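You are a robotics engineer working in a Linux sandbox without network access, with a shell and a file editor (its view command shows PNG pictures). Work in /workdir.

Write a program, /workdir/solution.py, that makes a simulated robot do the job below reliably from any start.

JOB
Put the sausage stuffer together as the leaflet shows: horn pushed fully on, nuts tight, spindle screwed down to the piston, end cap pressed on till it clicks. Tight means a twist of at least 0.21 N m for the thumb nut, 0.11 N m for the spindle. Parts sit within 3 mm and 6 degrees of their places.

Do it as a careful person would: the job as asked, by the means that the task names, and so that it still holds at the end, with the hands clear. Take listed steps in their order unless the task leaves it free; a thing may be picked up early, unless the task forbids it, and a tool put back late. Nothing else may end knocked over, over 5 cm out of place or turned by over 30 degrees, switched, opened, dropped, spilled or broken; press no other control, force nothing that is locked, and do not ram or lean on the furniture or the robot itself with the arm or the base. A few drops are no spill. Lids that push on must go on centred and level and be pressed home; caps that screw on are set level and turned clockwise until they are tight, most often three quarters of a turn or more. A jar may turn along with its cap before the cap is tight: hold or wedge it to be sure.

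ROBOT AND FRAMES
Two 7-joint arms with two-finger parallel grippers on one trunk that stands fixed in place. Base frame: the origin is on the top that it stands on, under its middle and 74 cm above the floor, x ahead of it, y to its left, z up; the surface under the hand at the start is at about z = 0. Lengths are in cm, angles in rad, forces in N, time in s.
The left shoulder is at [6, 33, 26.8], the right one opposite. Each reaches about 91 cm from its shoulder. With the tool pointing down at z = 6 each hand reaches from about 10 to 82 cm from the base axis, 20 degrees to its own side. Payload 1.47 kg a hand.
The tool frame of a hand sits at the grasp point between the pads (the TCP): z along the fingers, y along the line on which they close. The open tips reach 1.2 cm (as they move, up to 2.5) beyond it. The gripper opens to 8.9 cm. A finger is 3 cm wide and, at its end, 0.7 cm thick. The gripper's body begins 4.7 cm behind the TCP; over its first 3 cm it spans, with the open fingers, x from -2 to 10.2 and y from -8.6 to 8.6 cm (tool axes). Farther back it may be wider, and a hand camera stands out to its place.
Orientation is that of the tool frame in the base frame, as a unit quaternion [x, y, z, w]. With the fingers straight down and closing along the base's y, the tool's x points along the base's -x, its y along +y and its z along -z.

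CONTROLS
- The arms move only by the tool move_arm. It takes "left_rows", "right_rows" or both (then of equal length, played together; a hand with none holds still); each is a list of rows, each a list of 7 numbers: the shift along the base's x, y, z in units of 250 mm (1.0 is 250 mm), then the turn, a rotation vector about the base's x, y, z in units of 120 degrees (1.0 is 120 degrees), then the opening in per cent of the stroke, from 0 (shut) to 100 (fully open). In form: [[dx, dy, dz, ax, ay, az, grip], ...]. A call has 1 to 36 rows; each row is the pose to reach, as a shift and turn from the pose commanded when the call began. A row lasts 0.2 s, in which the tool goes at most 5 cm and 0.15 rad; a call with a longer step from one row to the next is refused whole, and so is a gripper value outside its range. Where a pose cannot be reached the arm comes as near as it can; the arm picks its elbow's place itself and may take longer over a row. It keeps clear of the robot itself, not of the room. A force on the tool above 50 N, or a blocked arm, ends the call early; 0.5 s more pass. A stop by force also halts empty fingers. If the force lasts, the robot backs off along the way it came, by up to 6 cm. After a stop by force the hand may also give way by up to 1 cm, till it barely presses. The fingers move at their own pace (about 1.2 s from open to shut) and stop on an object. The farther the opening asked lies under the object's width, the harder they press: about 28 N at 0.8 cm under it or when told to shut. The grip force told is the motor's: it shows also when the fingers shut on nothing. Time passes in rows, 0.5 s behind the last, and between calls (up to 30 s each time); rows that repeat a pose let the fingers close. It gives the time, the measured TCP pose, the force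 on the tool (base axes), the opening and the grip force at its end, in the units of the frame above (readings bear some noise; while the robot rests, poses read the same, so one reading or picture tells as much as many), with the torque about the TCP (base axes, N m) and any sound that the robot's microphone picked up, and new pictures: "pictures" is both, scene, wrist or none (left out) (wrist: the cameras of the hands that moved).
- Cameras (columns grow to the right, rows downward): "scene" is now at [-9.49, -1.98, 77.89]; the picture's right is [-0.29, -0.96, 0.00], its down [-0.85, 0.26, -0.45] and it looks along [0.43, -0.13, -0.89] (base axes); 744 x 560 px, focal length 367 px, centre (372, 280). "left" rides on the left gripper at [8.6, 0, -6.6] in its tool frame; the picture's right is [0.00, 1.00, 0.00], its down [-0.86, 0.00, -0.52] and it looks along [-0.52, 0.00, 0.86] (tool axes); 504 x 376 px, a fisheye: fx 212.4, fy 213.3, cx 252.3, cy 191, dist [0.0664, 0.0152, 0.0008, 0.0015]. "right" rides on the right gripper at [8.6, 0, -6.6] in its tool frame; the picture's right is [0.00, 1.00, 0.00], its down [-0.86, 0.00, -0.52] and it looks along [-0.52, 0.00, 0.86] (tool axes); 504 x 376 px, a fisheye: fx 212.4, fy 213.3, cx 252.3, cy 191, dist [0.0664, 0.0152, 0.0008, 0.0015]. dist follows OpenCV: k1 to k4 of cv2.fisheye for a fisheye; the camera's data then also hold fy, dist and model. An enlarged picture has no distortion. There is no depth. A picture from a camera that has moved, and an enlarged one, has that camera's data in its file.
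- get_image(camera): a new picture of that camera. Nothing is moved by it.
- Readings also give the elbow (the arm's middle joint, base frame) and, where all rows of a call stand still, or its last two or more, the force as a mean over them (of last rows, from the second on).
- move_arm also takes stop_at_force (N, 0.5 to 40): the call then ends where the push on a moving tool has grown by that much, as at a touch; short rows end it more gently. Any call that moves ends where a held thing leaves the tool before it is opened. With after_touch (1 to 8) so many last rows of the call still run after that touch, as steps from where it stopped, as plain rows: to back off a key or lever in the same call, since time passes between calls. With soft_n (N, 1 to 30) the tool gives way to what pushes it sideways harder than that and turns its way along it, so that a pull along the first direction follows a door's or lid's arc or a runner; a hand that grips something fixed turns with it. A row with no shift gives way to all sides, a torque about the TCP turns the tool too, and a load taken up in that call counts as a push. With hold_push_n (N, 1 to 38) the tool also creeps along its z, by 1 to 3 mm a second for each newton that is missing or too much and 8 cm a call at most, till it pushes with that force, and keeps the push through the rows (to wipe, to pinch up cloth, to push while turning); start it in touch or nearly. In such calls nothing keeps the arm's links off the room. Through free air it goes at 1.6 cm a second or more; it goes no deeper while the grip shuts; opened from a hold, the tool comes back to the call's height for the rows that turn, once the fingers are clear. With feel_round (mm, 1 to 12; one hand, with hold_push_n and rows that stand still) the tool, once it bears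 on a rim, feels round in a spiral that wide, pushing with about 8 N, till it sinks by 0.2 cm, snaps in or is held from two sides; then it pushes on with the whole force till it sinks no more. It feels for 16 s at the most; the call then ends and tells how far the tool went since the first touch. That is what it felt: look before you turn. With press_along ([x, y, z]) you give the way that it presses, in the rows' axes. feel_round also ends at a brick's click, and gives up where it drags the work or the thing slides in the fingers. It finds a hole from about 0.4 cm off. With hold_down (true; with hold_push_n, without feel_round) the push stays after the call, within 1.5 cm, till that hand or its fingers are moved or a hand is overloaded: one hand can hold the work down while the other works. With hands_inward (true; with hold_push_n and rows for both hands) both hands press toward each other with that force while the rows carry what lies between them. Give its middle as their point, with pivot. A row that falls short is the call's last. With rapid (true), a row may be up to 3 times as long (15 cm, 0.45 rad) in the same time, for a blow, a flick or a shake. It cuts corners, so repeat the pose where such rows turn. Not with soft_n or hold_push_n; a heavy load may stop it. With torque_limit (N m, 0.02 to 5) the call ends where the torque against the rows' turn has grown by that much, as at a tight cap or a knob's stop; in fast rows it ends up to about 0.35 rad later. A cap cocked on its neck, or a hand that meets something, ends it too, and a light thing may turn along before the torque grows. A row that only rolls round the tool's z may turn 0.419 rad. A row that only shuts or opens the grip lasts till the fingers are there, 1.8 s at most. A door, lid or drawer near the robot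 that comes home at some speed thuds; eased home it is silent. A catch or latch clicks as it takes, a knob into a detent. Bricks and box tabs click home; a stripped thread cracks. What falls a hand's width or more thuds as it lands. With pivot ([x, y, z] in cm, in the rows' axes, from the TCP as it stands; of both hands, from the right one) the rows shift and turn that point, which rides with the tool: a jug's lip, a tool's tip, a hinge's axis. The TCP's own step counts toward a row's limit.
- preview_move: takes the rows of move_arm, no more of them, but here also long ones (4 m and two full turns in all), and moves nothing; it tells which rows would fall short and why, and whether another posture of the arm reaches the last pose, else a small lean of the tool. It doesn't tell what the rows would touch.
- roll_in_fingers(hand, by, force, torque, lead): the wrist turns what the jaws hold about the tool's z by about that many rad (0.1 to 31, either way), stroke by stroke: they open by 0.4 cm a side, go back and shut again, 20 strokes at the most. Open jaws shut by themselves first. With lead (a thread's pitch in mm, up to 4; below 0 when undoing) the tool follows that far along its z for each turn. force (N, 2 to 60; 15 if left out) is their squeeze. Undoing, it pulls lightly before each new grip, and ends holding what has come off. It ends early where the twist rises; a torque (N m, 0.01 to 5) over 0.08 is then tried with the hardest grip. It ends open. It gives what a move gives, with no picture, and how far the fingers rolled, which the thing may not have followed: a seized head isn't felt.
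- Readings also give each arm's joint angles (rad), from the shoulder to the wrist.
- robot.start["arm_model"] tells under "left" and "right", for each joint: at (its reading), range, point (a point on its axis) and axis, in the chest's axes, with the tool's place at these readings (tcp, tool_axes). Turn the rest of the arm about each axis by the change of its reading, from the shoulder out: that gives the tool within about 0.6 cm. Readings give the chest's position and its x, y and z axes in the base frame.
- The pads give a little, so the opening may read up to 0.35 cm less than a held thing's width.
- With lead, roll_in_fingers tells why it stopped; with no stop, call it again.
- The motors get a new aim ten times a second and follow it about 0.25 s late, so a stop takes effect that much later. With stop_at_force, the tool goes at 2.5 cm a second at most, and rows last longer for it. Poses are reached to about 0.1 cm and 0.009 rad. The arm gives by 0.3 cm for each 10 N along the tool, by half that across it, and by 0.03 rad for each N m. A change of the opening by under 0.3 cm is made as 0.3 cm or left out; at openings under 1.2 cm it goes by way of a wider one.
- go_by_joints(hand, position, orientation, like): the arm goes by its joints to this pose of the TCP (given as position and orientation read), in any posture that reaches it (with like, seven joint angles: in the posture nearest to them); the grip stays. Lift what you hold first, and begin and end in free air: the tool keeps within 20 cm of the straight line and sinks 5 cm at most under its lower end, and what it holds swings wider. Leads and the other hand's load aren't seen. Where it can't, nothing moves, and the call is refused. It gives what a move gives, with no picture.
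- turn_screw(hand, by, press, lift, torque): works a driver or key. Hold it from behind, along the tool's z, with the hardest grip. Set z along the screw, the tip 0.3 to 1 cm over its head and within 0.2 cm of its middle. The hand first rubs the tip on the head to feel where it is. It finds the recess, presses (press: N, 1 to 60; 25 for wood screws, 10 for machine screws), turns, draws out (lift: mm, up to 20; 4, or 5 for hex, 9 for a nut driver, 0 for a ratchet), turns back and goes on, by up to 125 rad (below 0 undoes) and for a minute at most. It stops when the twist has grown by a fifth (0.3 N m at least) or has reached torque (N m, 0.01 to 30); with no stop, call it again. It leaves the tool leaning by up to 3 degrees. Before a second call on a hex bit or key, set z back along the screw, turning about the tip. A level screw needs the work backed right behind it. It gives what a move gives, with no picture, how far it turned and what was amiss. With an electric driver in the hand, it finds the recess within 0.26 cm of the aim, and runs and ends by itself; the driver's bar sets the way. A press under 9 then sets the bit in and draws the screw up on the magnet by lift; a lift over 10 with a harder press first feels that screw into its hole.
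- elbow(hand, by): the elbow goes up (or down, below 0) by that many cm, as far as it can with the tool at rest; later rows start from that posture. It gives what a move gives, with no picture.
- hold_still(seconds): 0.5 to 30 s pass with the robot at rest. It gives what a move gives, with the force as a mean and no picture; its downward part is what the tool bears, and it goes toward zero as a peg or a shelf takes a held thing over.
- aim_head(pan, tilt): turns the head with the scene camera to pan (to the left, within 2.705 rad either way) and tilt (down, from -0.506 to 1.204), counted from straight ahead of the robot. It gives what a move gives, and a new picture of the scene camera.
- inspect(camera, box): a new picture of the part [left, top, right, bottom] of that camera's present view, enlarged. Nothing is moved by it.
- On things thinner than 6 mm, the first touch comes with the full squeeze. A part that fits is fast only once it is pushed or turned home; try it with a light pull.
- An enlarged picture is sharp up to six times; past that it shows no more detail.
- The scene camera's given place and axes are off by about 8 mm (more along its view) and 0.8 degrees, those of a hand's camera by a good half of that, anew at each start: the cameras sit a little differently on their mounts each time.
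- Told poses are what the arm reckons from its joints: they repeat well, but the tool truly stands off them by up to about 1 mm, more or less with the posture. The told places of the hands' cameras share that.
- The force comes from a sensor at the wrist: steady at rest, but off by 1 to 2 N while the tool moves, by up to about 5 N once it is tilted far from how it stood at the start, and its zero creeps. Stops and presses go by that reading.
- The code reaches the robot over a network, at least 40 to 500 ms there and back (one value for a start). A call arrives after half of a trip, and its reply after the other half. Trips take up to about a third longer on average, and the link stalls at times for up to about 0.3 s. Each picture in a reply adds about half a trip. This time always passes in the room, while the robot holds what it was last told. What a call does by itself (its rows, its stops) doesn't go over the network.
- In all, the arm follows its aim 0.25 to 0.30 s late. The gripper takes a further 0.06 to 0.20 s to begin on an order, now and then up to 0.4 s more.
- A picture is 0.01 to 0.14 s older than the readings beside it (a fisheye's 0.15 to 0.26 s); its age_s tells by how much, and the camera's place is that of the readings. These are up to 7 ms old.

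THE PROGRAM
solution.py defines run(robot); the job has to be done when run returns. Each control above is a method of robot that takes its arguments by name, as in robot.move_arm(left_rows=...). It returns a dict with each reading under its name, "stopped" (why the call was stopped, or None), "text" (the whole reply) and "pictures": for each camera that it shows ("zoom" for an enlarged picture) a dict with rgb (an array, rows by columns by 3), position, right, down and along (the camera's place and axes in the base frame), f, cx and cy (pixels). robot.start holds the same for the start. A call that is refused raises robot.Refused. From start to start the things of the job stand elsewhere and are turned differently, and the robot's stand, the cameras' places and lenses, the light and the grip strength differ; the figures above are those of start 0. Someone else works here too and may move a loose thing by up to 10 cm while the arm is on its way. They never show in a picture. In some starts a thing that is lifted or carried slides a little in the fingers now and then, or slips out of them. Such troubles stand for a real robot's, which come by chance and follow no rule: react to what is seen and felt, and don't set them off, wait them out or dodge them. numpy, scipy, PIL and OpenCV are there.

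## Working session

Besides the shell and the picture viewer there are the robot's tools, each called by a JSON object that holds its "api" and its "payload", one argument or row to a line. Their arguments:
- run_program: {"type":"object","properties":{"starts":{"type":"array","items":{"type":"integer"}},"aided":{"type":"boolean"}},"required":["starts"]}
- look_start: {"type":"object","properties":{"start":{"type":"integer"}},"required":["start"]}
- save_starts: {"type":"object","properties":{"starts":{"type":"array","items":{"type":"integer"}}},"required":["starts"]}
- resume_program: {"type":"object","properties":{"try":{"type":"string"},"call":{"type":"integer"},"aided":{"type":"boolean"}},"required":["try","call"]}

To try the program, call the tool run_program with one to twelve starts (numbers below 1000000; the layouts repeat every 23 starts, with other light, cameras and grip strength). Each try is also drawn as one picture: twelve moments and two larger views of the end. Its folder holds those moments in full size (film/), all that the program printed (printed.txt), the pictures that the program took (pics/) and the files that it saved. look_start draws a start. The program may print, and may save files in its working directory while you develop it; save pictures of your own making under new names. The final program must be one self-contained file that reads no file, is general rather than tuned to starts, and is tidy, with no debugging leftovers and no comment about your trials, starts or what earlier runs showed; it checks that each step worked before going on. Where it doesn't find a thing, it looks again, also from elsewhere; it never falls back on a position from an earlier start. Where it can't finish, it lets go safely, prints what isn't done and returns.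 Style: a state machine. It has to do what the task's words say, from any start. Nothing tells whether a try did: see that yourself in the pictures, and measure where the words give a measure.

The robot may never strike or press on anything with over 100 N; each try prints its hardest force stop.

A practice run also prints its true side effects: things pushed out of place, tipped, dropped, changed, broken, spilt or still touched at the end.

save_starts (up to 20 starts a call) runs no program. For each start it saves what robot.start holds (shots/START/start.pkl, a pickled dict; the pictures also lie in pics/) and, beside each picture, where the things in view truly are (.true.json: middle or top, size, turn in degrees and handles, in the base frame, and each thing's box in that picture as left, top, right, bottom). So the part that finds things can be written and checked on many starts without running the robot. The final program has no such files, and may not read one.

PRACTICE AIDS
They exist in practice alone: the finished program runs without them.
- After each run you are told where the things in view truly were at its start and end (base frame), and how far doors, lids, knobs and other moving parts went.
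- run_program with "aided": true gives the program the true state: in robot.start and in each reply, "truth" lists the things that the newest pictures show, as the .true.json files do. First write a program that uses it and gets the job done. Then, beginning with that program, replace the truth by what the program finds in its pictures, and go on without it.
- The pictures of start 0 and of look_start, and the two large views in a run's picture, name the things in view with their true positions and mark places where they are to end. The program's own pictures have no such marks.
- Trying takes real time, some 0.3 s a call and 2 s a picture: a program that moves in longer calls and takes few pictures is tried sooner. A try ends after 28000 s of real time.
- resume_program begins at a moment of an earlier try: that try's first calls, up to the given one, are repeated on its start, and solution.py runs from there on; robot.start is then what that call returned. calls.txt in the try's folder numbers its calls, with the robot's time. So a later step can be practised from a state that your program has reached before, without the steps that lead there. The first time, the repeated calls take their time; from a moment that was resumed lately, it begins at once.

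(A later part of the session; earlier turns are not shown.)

{"api": "run_program", "payload": {
  "starts": [160,161,162,163,164,165,166,167,168,169,170,171]
}}

```text
start 160: the program ran to its end; ended at 1795 s after 712 calls; force stops 0; side effects: none; picture: runs/043_start160/film.png
truly, at the start (base frame, cm): stuffer base middle [33.9, 11.6, 7.9], turned 2.0 degrees; drip dish middle [9.9, -13.6, 1.1], turned 5.0 degrees; stuffer barrel middle [14.3, -2.6, 5.0], turned -147.0 degrees; stuffing horn middle [32.4, 37.9, 2.7], turned -66.0 degrees; piston middle [40.6, -20.5, 2.1], turned 8.0 degrees; crossbar middle [32.1, -7.8, 0.6], turned 53.0 degrees; spacer ring middle [17.7, 34.2, 0.4], turned 119.0 degrees; crank middle [45.8, 19.8, 2.2], turned 90.0 degrees; thumb nut middle [13.0, -26.6, 0.7], turned 131.0 degrees; thumb nut middle [21.3, -23.8, 0.7], turned -93.0 degrees; spindle middle [34.9, 31.9, 6.6], turned -66.0 degrees; end cap middle [12.1, 16.8, 0.9], turned -130.0 degrees; leaflet middle [59.3, 11.8, 13.3], turned -91.0 degrees; parts rest middle [33.5, 35.1, 1.6], turned -66.0 degrees
truly, at the end (base frame, cm): stuffer base middle [33.8, 11.8, 7.9], turned 1.0 degrees; drip dish middle [34.0, 5.4, 2.1], turned 67.0 degrees; stuffer barrel middle [33.7, 14.5, 6.0], turned 2.0 degrees; stuffing horn middle [33.9, 8.1, 5.1], turned 2.0 degrees; piston middle [33.7, 16.3, 9.9], turned 38.0 degrees; crossbar middle [33.7, 16.3, 13.6], turned -179.0 degrees; spacer ring middle [33.8, 16.3, 21.3], turned 150.0 degrees; crank middle [36.9, 16.4, 23.8], turned 1.0 degrees; thumb nut middle [39.5, 16.4, 14.9], turned 149.0 degrees; thumb nut middle [27.9, 16.1, 14.9], turned -108.0 degrees; spindle middle [33.7,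 16.3, 18.0], turned -119.0 degrees; end cap middle [33.7, 16.3, 23.6], turned -159.0 degrees
The stuffer is put together.

start 161: the program ran to its end; ended at 1518 s after 706 calls; force stops 0; side effects: none; picture: runs/043_start161/film.png
truly, at the start (base frame, cm): stuffer base middle [31.3, -6.5, 7.9], turned -90.0 degrees; drip dish middle [13.7, -7.2, 1.1], turned 109.0 degrees; stuffer barrel middle [36.6, -21.2, 5.0], turned 72.0 degrees; stuffing horn middle [31.2, 13.9, 2.7], turned -96.0 degrees; piston middle [11.6, -46.2, 2.1], turned -88.0 degrees; crossbar middle [30.4, -43.6, 0.6], turned 25.0 degrees; spacer ring middle [41.1, 11.5, 0.4], turned -155.0 degrees; crank middle [24.1, 21.5, 2.2], turned 1.0 degrees; thumb nut middle [25.6, -28.1, 0.7], turned -2.0 degrees; thumb nut middle [46.5, -11.8, 0.7], turned 144.0 degrees; spindle middle [30.5, 7.4, 6.6], turned -96.0 degrees; end cap middle [39.7, 21.6, 0.9], turned 91.0 degrees; leaflet middle [60.6, -7.9, 13.3], turned -90.0 degrees; parts rest middle [30.8, 10.9, 1.6], turned -96.0 degrees
truly, at the end (base frame, cm): stuffer base middle [31.3, -6.4, 7.9], turned -90.0 degrees; drip dish middle [25.0, -6.4, 2.1], turned 108.0 degrees; stuffer barrel middle [34.1, -6.5, 6.0], turned -91.0 degrees; stuffing horn middle [27.7, -6.3, 5.1], turned -91.0 degrees; piston middle [35.8, -6.6, 9.9], turned -81.0 degrees; crossbar middle [35.9, -6.4, 13.6], turned 90.0 degrees; spacer ring middle [35.9, -6.5, 21.3], turned 178.0 degrees; crank middle [36.0, -9.6, 23.8], turned -88.0 degrees; thumb nut middle [35.8, -0.7, 14.9], turned 12.0 degrees; thumb nut middle [35.8, -12.3, 14.9], turned 128.0 degrees; spindle middle [35.9, -6.4, 18.0], turned -88.0 degrees; end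 cap middle [35.9, -6.4, 23.6], turned -76.0 degrees
piston: the fingers don't hold it (they are 0.0 cm apart)
piston: it isn't where it was
cap: the right arm was stopped in row 10 (right hand): the held thing left the tool; the commanded pose is now the measured one
cap: it lies too badly for this grasp
cap: it lies the other way round
cap: it lies too badly for this grasp
cap: the right arm was stopped in row 5 (right hand): the held thing left the tool; the commanded pose is now the measured one
The stuffer is put together.

start 162: the program ran to its end; ended at 1434 s after 636 calls; force stops 0; side effects: none; picture: runs/043_start162/film.png
truly, at the start (base frame, cm): stuffer base middle [28.9, -17.4, 7.9], turned -93.0 degrees; drip dish middle [30.7, -53.0, 1.1], turned -72.0 degrees; stuffer barrel middle [32.2, -37.3, 5.0], turned 84.0 degrees; stuffing horn middle [37.6, 3.6, 2.7], turned -60.0 degrees; piston middle [18.4, -38.1, 2.1], turned -67.0 degrees; crossbar middle [43.3, -40.6, 0.6], turned -96.0 degrees; spacer ring middle [8.0, -4.4, 0.4], turned 166.0 degrees; crank middle [32.3, 17.2, 2.2], turned -36.0 degrees; thumb nut middle [13.1, -23.2, 0.7], turned -130.0 degrees; thumb nut middle [38.3, -52.8, 0.7], turned 148.0 degrees; spindle middle [40.8, -2.0, 6.6], turned -60.0 degrees; end cap middle [46.7, 16.1, 0.9], turned 89.0 degrees; parts rest middle [39.0, 1.0, 1.6], turned -60.0 degrees; leaflet middle [61.2, -19.6, 13.3], turned -92.0 degrees
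truly, at the end (base frame, cm): stuffer base middle [29.0, -17.4, 7.9], turned -93.0 degrees; drip dish middle [22.7, -17.0, 2.1], turned -41.0 degrees; stuffer barrel middle [31.8, -17.5, 6.0], turned -93.0 degrees; stuffing horn middle [25.3, -17.2, 5.2], turned -93.0 degrees; piston middle [33.5, -17.6, 9.9], turned 170.0 degrees; crossbar middle [33.5, -17.5, 13.6], turned -93.0 degrees; spacer ring middle [33.5, -17.6, 21.3], turned -165.0 degrees; crank middle [33.5, -20.7, 23.8], turned -89.0 degrees; thumb nut middle [33.2, -23.4, 14.9], turned 121.0 degrees; thumb nut middle [33.8, -11.8, 14.9], turned -170.0 degrees; spindle middle [33.5, -17.5, 18.0], turned -89.0 degrees; end cap middle [33.5, -17.5, 23.6], turned 59.0 degrees
The stuffer is put together.

start 163: the program ran to its end; ended at 1666 s after 724 calls; force stops 0; side effects: none; picture: runs/043_start163/film.png
truly, at the start (base frame, cm): stuffer base middle [38.4, 13.3, 7.9], turned -93.0 degrees; drip dish middle [21.0, 13.6, 1.1], turned 40.0 degrees; stuffer barrel middle [28.8, -1.9, 5.0], turned -57.0 degrees; stuffing horn middle [27.5, 33.5, 2.7], turned -90.0 degrees; piston middle [10.6, -22.6, 2.1], turned -131.0 degrees; crossbar middle [44.9, -16.6, 0.6], turned 80.0 degrees; spacer ring middle [45.5, 40.6, 0.4], turned 10.0 degrees; crank middle [20.6, 47.0, 2.2], turned -58.0 degrees; thumb nut middle [17.7, -14.9, 0.7], turned -65.0 degrees; thumb nut middle [36.9, -34.7, 0.7], turned 163.0 degrees; spindle middle [27.4, 27.0, 6.6], turned -90.0 degrees; end cap middle [13.5, 27.8, 0.9], turned -163.0 degrees; leaflet middle [60.5, 13.3, 13.3], turned -88.0 degrees; parts rest middle [27.4, 30.5, 1.6], turned -90.0 degrees
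truly, at the end (base frame, cm): stuffer base middle [38.4, 13.3, 7.9], turned -93.0 degrees; drip dish middle [32.2, 13.6, 2.1], turned 74.0 degrees; stuffer barrel middle [41.1, 13.2, 6.0], turned -93.0 degrees; stuffing horn middle [34.7, 13.5, 5.2], turned -93.0 degrees; piston middle [42.9, 13.0, 9.9], turned -104.0 degrees; crossbar middle [43.0, 13.0, 13.6], turned 87.0 degrees; spacer ring middle [43.0, 13.1, 21.3], turned -21.0 degrees; crank middle [43.0, 9.9, 23.8], turned -90.0 degrees; thumb nut middle [42.6, 7.3, 14.9], turned -53.0 degrees; thumb nut middle [43.2, 18.9, 14.9], turned -160.0 degrees; spindle middle [43.0, 13.0, 18.0], turned -89.0 degrees; end cap middle [43.0, 13.0, 23.6], turned 169.0 degrees
dish: the left arm was stopped in row 5 (left hand): the held thing left the tool; the commanded pose is now the measured one
barrel: the fingers don't hold it (they are 1.1 cm apart)
crank: it isn't where it was
cap: the hand doesn't get down to it: None
The stuffer is put together.

start 164: the program ran to its end; ended at 2007 s after 847 calls; force stops 0; side effects: none; picture: runs/043_start164/film.png
truly, at the start (base frame, cm): stuffer base middle [22.2, -17.6, 7.9], turned 4.0 degrees; drip dish middle [31.5, -52.4, 1.1], turned 111.0 degrees; stuffer barrel middle [30.9, -35.2, 5.0], turned 51.0 degrees; stuffing horn middle [29.6, 5.1, 2.7], turned -97.0 degrees; piston middle [8.0, -48.5, 2.1], turned 17.0 degrees; crossbar middle [55.2, -35.2, 0.6], turned -176.0 degrees; spacer ring middle [34.5, -15.0, 0.4], turned -55.0 degrees; crank middle [32.2, 15.7, 2.2], turned -109.0 degrees; thumb nut middle [54.6, -42.5, 0.7], turned -161.0 degrees; thumb nut middle [41.2, -33.0, 0.7], turned -138.0 degrees; spindle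 middle [28.7, -1.3, 6.6], turned -97.0 degrees; end cap middle [19.1, -2.7, 0.9], turned 113.0 degrees; leaflet middle [58.5, -8.5, 13.3], turned -88.0 degrees; parts rest middle [29.2, 2.2, 1.6], turned -97.0 degrees
truly, at the end (base frame, cm): stuffer base middle [22.2, -17.8, 7.9], turned 3.0 degrees; drip dish middle [22.5, -24.1, 2.1], turned 135.0 degrees; stuffer barrel middle [22.1, -15.0, 6.0], turned 4.0 degrees; stuffing horn middle [22.5, -21.4, 5.2], turned 4.0 degrees; piston middle [22.0, -13.2, 9.9], turned 26.0 degrees; crossbar middle [22.0, -13.3, 13.6], turned 2.0 degrees; spacer ring middle [22.0, -13.3, 21.3], turned -53.0 degrees; crank middle [23.5, -10.5, 23.8], turned 62.0 degrees; thumb nut middle [16.2, -13.6, 14.9], turned -112.0 degrees; thumb nut middle [27.8, -13.0, 14.9], turned -89.0 degrees; spindle middle [22.0, -13.3, 18.0], turned -118.0 degrees; end cap middle [22.0, -13.3, 23.6], turned 115.0 degrees
dish: it isn't where it was
dish: the fingers don't hold it (they are 4.6 cm apart)
barrel: the right arm was stopped in row 5 (right hand): the held thing left the tool; the commanded pose is now the measured one
barrel: it isn't where it was
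first nut: the fingers don't hold it (they are 0.0 cm apart)
first nut: it isn't where it was
first nut: it lies the other way round
first nut: it isn't where it was
The stuffer is put together.

start 165: the program ran to its end; ended at 1513 s after 619 calls; force stops 0; side effects: none; picture: runs/043_start165/film.png
truly, at the start (base frame, cm): stuffer base middle [29.3, 4.2, 7.9], turned -93.0 degrees; drip dish middle [39.4, -23.7, 1.1], turned 152.0 degrees; stuffer barrel middle [27.7, -15.0, 5.0], turned -8.0 degrees; stuffing horn middle [34.4, 27.5, 2.7], turned -79.0 degrees; piston middle [17.9, -11.7, 2.1], turned -125.0 degrees; crossbar middle [36.3, -41.8, 0.6], turned -88.0 degrees; spacer ring middle [44.4, 37.6, 0.4], turned 20.0 degrees; crank middle [49.8, 28.9, 2.2], turned -176.0 degrees; thumb nut middle [20.6, -27.4, 0.7], turned 122.0 degrees; thumb nut middle [41.6, -9.2, 0.7], turned 101.0 degrees; spindle middle [35.6, 21.1, 6.6], turned -79.0 degrees; end cap middle [15.8, 29.2, 0.9], turned 4.0 degrees; leaflet middle [57.7, -7.5, 13.3], turned -94.0 degrees; parts rest middle [34.9, 24.5, 1.6], turned -79.0 degrees
truly, at the end (base frame, cm): stuffer base middle [29.3, 4.2, 7.9], turned -93.0 degrees; drip dish middle [23.0, 4.5, 2.1], turned -160.0 degrees; stuffer barrel middle [32.1, 4.0, 6.0], turned -92.0 degrees; stuffing horn middle [25.6, 4.3, 5.1], turned -92.0 degrees; piston middle [33.8, 4.0, 9.9], turned -97.0 degrees; crossbar middle [33.7, 4.0, 13.6], turned -93.0 degrees; spacer ring middle [33.8, 4.0, 21.3], turned -45.0 degrees; crank middle [33.6, 0.9, 23.8], turned -92.0 degrees; thumb nut middle [34.1, 9.8, 14.9], turned 132.0 degrees; thumb nut middle [33.5, -1.8, 14.9], turned 116.0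 degrees; spindle middle [33.7, 4.0, 18.0], turned -92.0 degrees; end cap middle [33.7, 4.0, 23.6], turned 32.0 degrees
dish: the fingers don't hold it (they are 4.9 cm apart)
dish: it isn't where it was
The stuffer is put together.

start 166: the program ran to its end; ended at 2069 s after 924 calls; force stops 0; side effects: none; picture: runs/043_start166/film.png
truly, at the start (base frame, cm): stuffer base middle [20.7, 14.0, 7.9], turned -89.0 degrees; drip dish middle [18.5, -1.1, 1.1], turned 37.0 degrees; stuffer barrel middle [21.9, -13.3, 5.0], turned 123.0 degrees; stuffing horn middle [24.9, 37.6, 2.7], turned -70.0 degrees; piston middle [3.9, -16.5, 2.1], turned -29.0 degrees; crossbar middle [32.1, -13.4, 0.6], turned -89.0 degrees; spacer ring middle [36.0, 44.1, 0.4], turned 67.0 degrees; crank middle [35.4, 4.2, 2.2], turned -109.0 degrees; thumb nut middle [14.0, -25.7, 0.7], turned -32.0 degrees; thumb nut middle [9.8, -1.5, 0.7], turned -42.0 degrees; spindle middle [27.0, 31.5, 6.6], turned -70.0 degrees; end cap middle [13.6, 48.7, 0.9], turned -13.0 degrees; leaflet middle [50.1, 9.7, 13.3], turned -88.0 degrees; parts rest middle [25.8, 34.8, 1.6], turned -70.0 degrees
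truly, at the end (base frame, cm): stuffer base middle [20.7, 14.0, 7.9], turned -89.0 degrees; drip dish middle [14.4, 13.9, 2.1], turned 38.0 degrees; stuffer barrel middle [23.5, 14.0, 6.0], turned -88.0 degrees; stuffing horn middle [17.1, 13.8, 5.1], turned -87.0 degrees; piston middle [25.3, 14.0, 9.9], turned 111.0 degrees; crossbar middle [25.3, 14.1, 13.6], turned -88.0 degrees; spacer ring middle [25.3, 14.1, 21.3], turned 6.0 degrees; crank middle [25.3, 10.9, 23.8], turned -90.0 degrees; thumb nut middle [25.4, 8.3, 14.9], turned -169.0 degrees; thumb nut middle [25.1, 19.9, 14.9], turned -67.0 degrees; spindle middle [25.3, 14.1, 18.0], turned -90.0 degrees; end cap middle [25.3, 14.1, 23.6], turned -174.0 degrees
piston: the left arm was stopped in row 3 (left hand): the held thing left the tool; the commanded pose is now the measured one
second nut: the fingers don't hold it (they are 0.0 cm apart)
second nut: it isn't where it was
second nut: it lies the other way round
second nut: it sticks 0.6 cm short
cap: the fingers don't hold it (they are 1.5 cm apart)
cap: it isn't where it was
cap: it isn't where it was
cap: it lies the other way round
cap: it isn't where it was
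cap: it had to be pushed clear
The stuffer is put together.

start 167: the program ran to its end; ended at 1213 s after 570 calls; force stops 0; side effects: none; picture: runs/043_start167/film.png
truly, at the start (base frame, cm): stuffer base middle [30.8, 4.5, 7.9], turned -92.0 degrees; drip dish middle [16.0, -9.2, 1.1], turned -37.0 degrees; stuffer barrel middle [37.5, -14.8, 5.0], turned 86.0 degrees; stuffing horn middle [33.5, 24.1, 2.7], turned -95.0 degrees; piston middle [35.2, -39.2, 2.1], turned 60.0 degrees; crossbar middle [21.4, -28.8, 0.6], turned 159.0 degrees; spacer ring middle [29.3, 34.8, 0.4], turned -2.0 degrees; crank middle [16.1, 22.1, 2.2], turned 66.0 degrees; thumb nut middle [48.5, -28.7, 0.7], turned 11.0 degrees; thumb nut middle [35.7, -24.7, 0.7], turned -94.0 degrees; spindle middle [32.8, 17.6, 6.6], turned -95.0 degrees; end cap middle [44.3, 27.6, 0.9], turned 145.0 degrees; parts rest middle [33.1, 21.1, 1.6], turned -95.0 degrees; leaflet middle [57.4, 1.5, 13.3], turned -98.0 degrees
truly, at the end (base frame, cm): stuffer base middle [30.8, 4.5, 7.9], turned -92.0 degrees; drip dish middle [24.6, 4.7, 2.1], turned -42.0 degrees; stuffer barrel middle [33.6, 4.4, 6.0], turned -92.0 degrees; stuffing horn middle [27.2, 4.7, 5.2], turned -92.0 degrees; piston middle [35.3, 4.4, 9.9], turned 124.0 degrees; crossbar middle [35.4, 4.3, 13.6], turned -92.0 degrees; spacer ring middle [35.3, 4.3, 21.3], turned -33.0 degrees; crank middle [35.3, 1.1, 23.8], turned -90.0 degrees; thumb nut middle [35.5, 10.1, 14.9], turned 56.0 degrees; thumb nut middle [35.0, -1.5, 14.9], turned -82.0 degrees; spindle middle [35.4, 4.3, 18.0], turned -90.0 degrees; end cap middle [35.4, 4.3, 23.6], turned 119.0 degrees
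The stuffer is put together.

start 168: the program ran to its end; ended at 1524 s after 754 calls; force stops 0; side effects: none; picture: runs/043_start168/film.png
truly, at the start (base frame, cm): stuffer base middle [29.4, 12.2, 7.9], turned -83.0 degrees; drip dish middle [26.6, -35.7, 1.1], turned 73.0 degrees; stuffer barrel middle [17.1, -14.7, 5.0], turned 110.0 degrees; stuffing horn middle [25.8, 32.7, 2.7], turned -79.0 degrees; piston middle [32.4, -14.8, 2.1], turned -29.0 degrees; crossbar middle [40.7, -6.9, 0.6], turned -86.0 degrees; spacer ring middle [46.3, 8.9, 0.4], turned 109.0 degrees; crank middle [36.7, 45.4, 2.2], turned 26.0 degrees; thumb nut middle [32.2, -22.2, 0.7], turned 127.0 degrees; thumb nut middle [16.1, -1.3, 0.7], turned 110.0 degrees; spindle middle [27.0, 26.3, 6.6], turned -79.0 degrees; end cap middle [13.7, 12.9, 0.9], turned 97.0 degrees; leaflet middle [60.1, 8.4, 13.3], turned -90.0 degrees; parts rest middle [26.3, 29.7, 1.6], turned -79.0 degrees
truly, at the end (base frame, cm): stuffer base middle [29.4, 12.3, 7.9], turned -83.0 degrees; drip dish middle [23.2, 11.5, 2.1], turned 86.0 degrees; stuffer barrel middle [32.1, 12.6, 6.0], turned -83.0 degrees; stuffing horn middle [25.8, 11.8, 5.2], turned -83.0 degrees; piston middle [33.9, 12.8, 9.9], turned -23.0 degrees; crossbar middle [33.9, 12.7, 13.6], turned -83.0 degrees; spacer ring middle [34.0, 12.7, 21.3], turned 121.0 degrees; crank middle [34.4, 9.6, 23.8], turned -81.0 degrees; thumb nut middle [33.2, 18.6, 14.9], turned 150.0 degrees; thumb nut middle [34.6, 7.1, 14.9], turned 130.0 degrees; spindle middle [33.9, 12.7, 18.0], turned -81.0 degrees; end cap middle [33.9, 12.7, 23.6], turned 77.0 degrees
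dish: the fingers don't hold it (they are 4.5 cm apart)
dish: it isn't where it was
crank: the left arm was stopped in row 4 (left hand): the held thing left the tool; the commanded pose is now the measured one
crank: the hand doesn't get down to it: None
crank: the right arm was stopped in row 6 (right hand): the held thing left the tool; the commanded pose is now the measured one
The stuffer is put together.

start 169: the program ran to its end; ended at 1627 s after 621 calls; force stops 0; side effects: none; picture: runs/043_start169/film.png
truly, at the start (base frame, cm): stuffer base middle [16.1, 10.4, 7.9], turned -92.0 degrees; drip dish middle [17.6, -14.4, 1.1], turned 107.0 degrees; stuffer barrel middle [31.6, -1.1, 5.0], turned 175.0 degrees; stuffing horn middle [22.2, 31.1, 2.7], turned -86.0 degrees; piston middle [29.7, -13.5, 2.1], turned 76.0 degrees; crossbar middle [44.5, -4.7, 0.6], turned -70.0 degrees; spacer ring middle [31.5, 51.6, 0.4], turned -51.0 degrees; crank middle [27.6, 39.1, 2.2], turned -160.0 degrees; thumb nut middle [38.7, -24.8, 0.7], turned 106.0 degrees; thumb nut middle [44.9, -18.0, 0.7], turned -18.0 degrees; spindle middle [22.6, 24.6, 6.6], turned -86.0 degrees; end cap middle [42.3, 22.0, 0.9], turned 25.0 degrees; leaflet middle [61.2, 5.9, 13.3], turned -88.0 degrees; parts rest middle [22.3, 28.1, 1.6], turned -86.0 degrees
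truly, at the end (base frame, cm): stuffer base middle [16.1, 10.4, 7.9], turned -92.0 degrees; drip dish middle [9.8, 10.5, 2.1], turned 44.0 degrees; stuffer barrel middle [19.0, 10.3, 6.0], turned -93.0 degrees; stuffing horn middle [12.5, 10.6, 5.2], turned 88.0 degrees; piston middle [20.7, 10.2, 9.9], turned 74.0 degrees; crossbar middle [20.7, 10.2, 13.6], turned -92.0 degrees; spacer ring middle [20.6, 10.2, 21.3], turned -143.0 degrees; crank middle [20.7, 7.0, 23.8], turned -89.0 degrees; thumb nut middle [20.5, 4.4, 14.9], turned 92.0 degrees; thumb nut middle [20.8, 16.0, 14.9], turned -53.0 degrees; spindle middle [20.7, 10.2, 18.0], turned -89.0 degrees; end cap middle [20.7, 10.2, 23.6], turned -4.0 degrees
horn: it isn't where it was
ring: it isn't where it was
The stuffer is put together.

start 170: the program ran to its end; ended at 1375 s after 571 calls; force stops 0; side effects: none; picture: runs/043_start170/film.png
truly, at the start (base frame, cm): stuffer base middle [34.7, -10.6, 7.9], turned -90.0 degrees; drip dish middle [46.1, -41.7, 1.1], turned 60.0 degrees; stuffer barrel middle [11.3, -8.5, 5.0], turned -115.0 degrees; stuffing horn middle [30.3, 8.6, 2.7], turned -90.0 degrees; piston middle [39.3, -31.2, 2.1], turned 62.0 degrees; crossbar middle [23.1, -27.4, 0.6], turned -5.0 degrees; spacer ring middle [20.3, 4.1, 0.4], turned -109.0 degrees; crank middle [30.4, 21.0, 2.2], turned -65.0 degrees; thumb nut middle [38.0, -23.8, 0.7], turned -43.0 degrees; thumb nut middle [39.2, -49.2, 0.7], turned 67.0 degrees; spindle middle [30.2, 2.1, 6.6], turned -90.0 degrees; end cap middle [38.0, 20.9, 0.9], turned 49.0 degrees; leaflet middle [60.4, -12.5, 13.3], turned -90.0 degrees; parts rest middle [30.2, 5.6, 1.6], turned -90.0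 degrees
truly, at the end (base frame, cm): stuffer base middle [34.7, -10.6, 7.9], turned -90.0 degrees; drip dish middle [28.4, -10.5, 2.1], turned 119.0 degrees; stuffer barrel middle [37.4, -10.6, 6.0], turned -91.0 degrees; stuffing horn middle [31.0, -10.5, 5.2], turned -90.0 degrees; piston middle [39.2, -10.6, 9.9], turned 89.0 degrees; crossbar middle [39.2, -10.7, 13.6], turned 90.0 degrees; spacer ring middle [39.2, -10.7, 21.3], turned -136.0 degrees; crank middle [39.2, -13.8, 23.8], turned -90.0 degrees; thumb nut middle [39.2, -16.4, 14.9], turned -57.0 degrees; thumb nut middle [39.2, -4.8, 14.9], turned 110.0 degrees; spindle middle [39.2, -10.7, 18.0], turned -89.0 degrees; end cap middle [39.2, -10.7, 23.6], turned 20.0 degrees
The stuffer is put together.

start 171: the program ran to its end; ended at 1310 s after 619 calls; force stops 0; side effects: none; picture: runs/043_start171/film.png
truly, at the start (base frame, cm): stuffer base middle [20.5, 9.4, 7.9], turned -86.0 degrees; drip dish middle [14.4, -8.9, 1.1], turned 2.0 degrees; stuffer barrel middle [28.6, -14.9, 5.0], turned 151.0 degrees; stuffing horn middle [26.3, 32.8, 2.7], turned -61.0 degrees; piston middle [43.7, -25.7, 2.1], turned -120.0 degrees; crossbar middle [41.8, 3.6, 0.6], turned -61.0 degrees; spacer ring middle [41.8, 49.1, 0.4], turned 23.0 degrees; crank middle [27.1, 50.8, 2.2], turned 2.0 degrees; thumb nut middle [28.3, -27.1, 0.7], turned -17.0 degrees; thumb nut middle [33.8, -34.9, 0.7], turned 93.0 degrees; spindle middle [29.4, 27.1, 6.6], turned -61.0 degrees; end cap middle [42.5, 20.4, 0.9], turned -121.0 degrees; leaflet middle [60.2, 16.7, 13.3], turned -89.0 degrees; parts rest middle [27.7, 30.1, 1.6], turned -61.0 degrees
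truly, at the end (base frame, cm): stuffer base middle [20.5, 9.5, 7.9], turned -86.0 degrees; drip dish middle [14.3, 9.1, 2.1], turned 6.0 degrees; stuffer barrel middle [23.3, 9.7, 6.0], turned -85.0 degrees; stuffing horn middle [16.9, 9.1, 5.2], turned -85.0 degrees; piston middle [25.1, 9.9, 9.9], turned -55.0 degrees; crossbar middle [25.1, 9.9, 13.6], turned -86.0 degrees; spacer ring middle [25.0, 9.9, 21.3], turned -62.0 degrees; crank middle [25.4, 6.7, 23.8], turned -85.0 degrees; thumb nut middle [24.6, 15.6, 14.9], turned 3.0 degrees; thumb nut middle [25.4, 4.0, 14.9], turned 140.0 degrees; spindle middle [25.1, 9.9, 18.0], turned -85.0 degrees; end cap middle [25.1, 9.9, 23.6], turned -143.0 degrees
The stuffer is put together.
```

```bash
cd /workdir && ls runs | tail -15 && cat runs/043_start164/printed.txt && wc -l src/* && ls runs/043_start164
```

```text
040_start159
041_start153
042_start153
043_start160
043_start161
043_start162
043_start163
043_start164
043_start165
043_start166
043_start167
043_start168
043_start169
043_start170
043_start171
dish: it isn't where it was
dish: the fingers don't hold it (they are 4.6 cm apart)
barrel: the right arm was stopped in row 5 (right hand): the held thing left the tool; the commanded pose is now the measured one
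barrel: it isn't where it was
first nut: the fingers don't hold it (they are 0.0 cm apart)
first nut: it isn't where it was
first nut: it lies the other way round
first nut: it isn't where it was
The stuffer is put together.
   131 src/a_geometry.py
   419 src/b_pictures.py
   277 src/c_parts.py
   130 src/d_kinematics.py
   314 src/e_arm.py
   254 src/f_scene.py
   751 src/g_job.py
  2276 total
calls.txt
film
film.png
pics
printed.txt
solution.py
```

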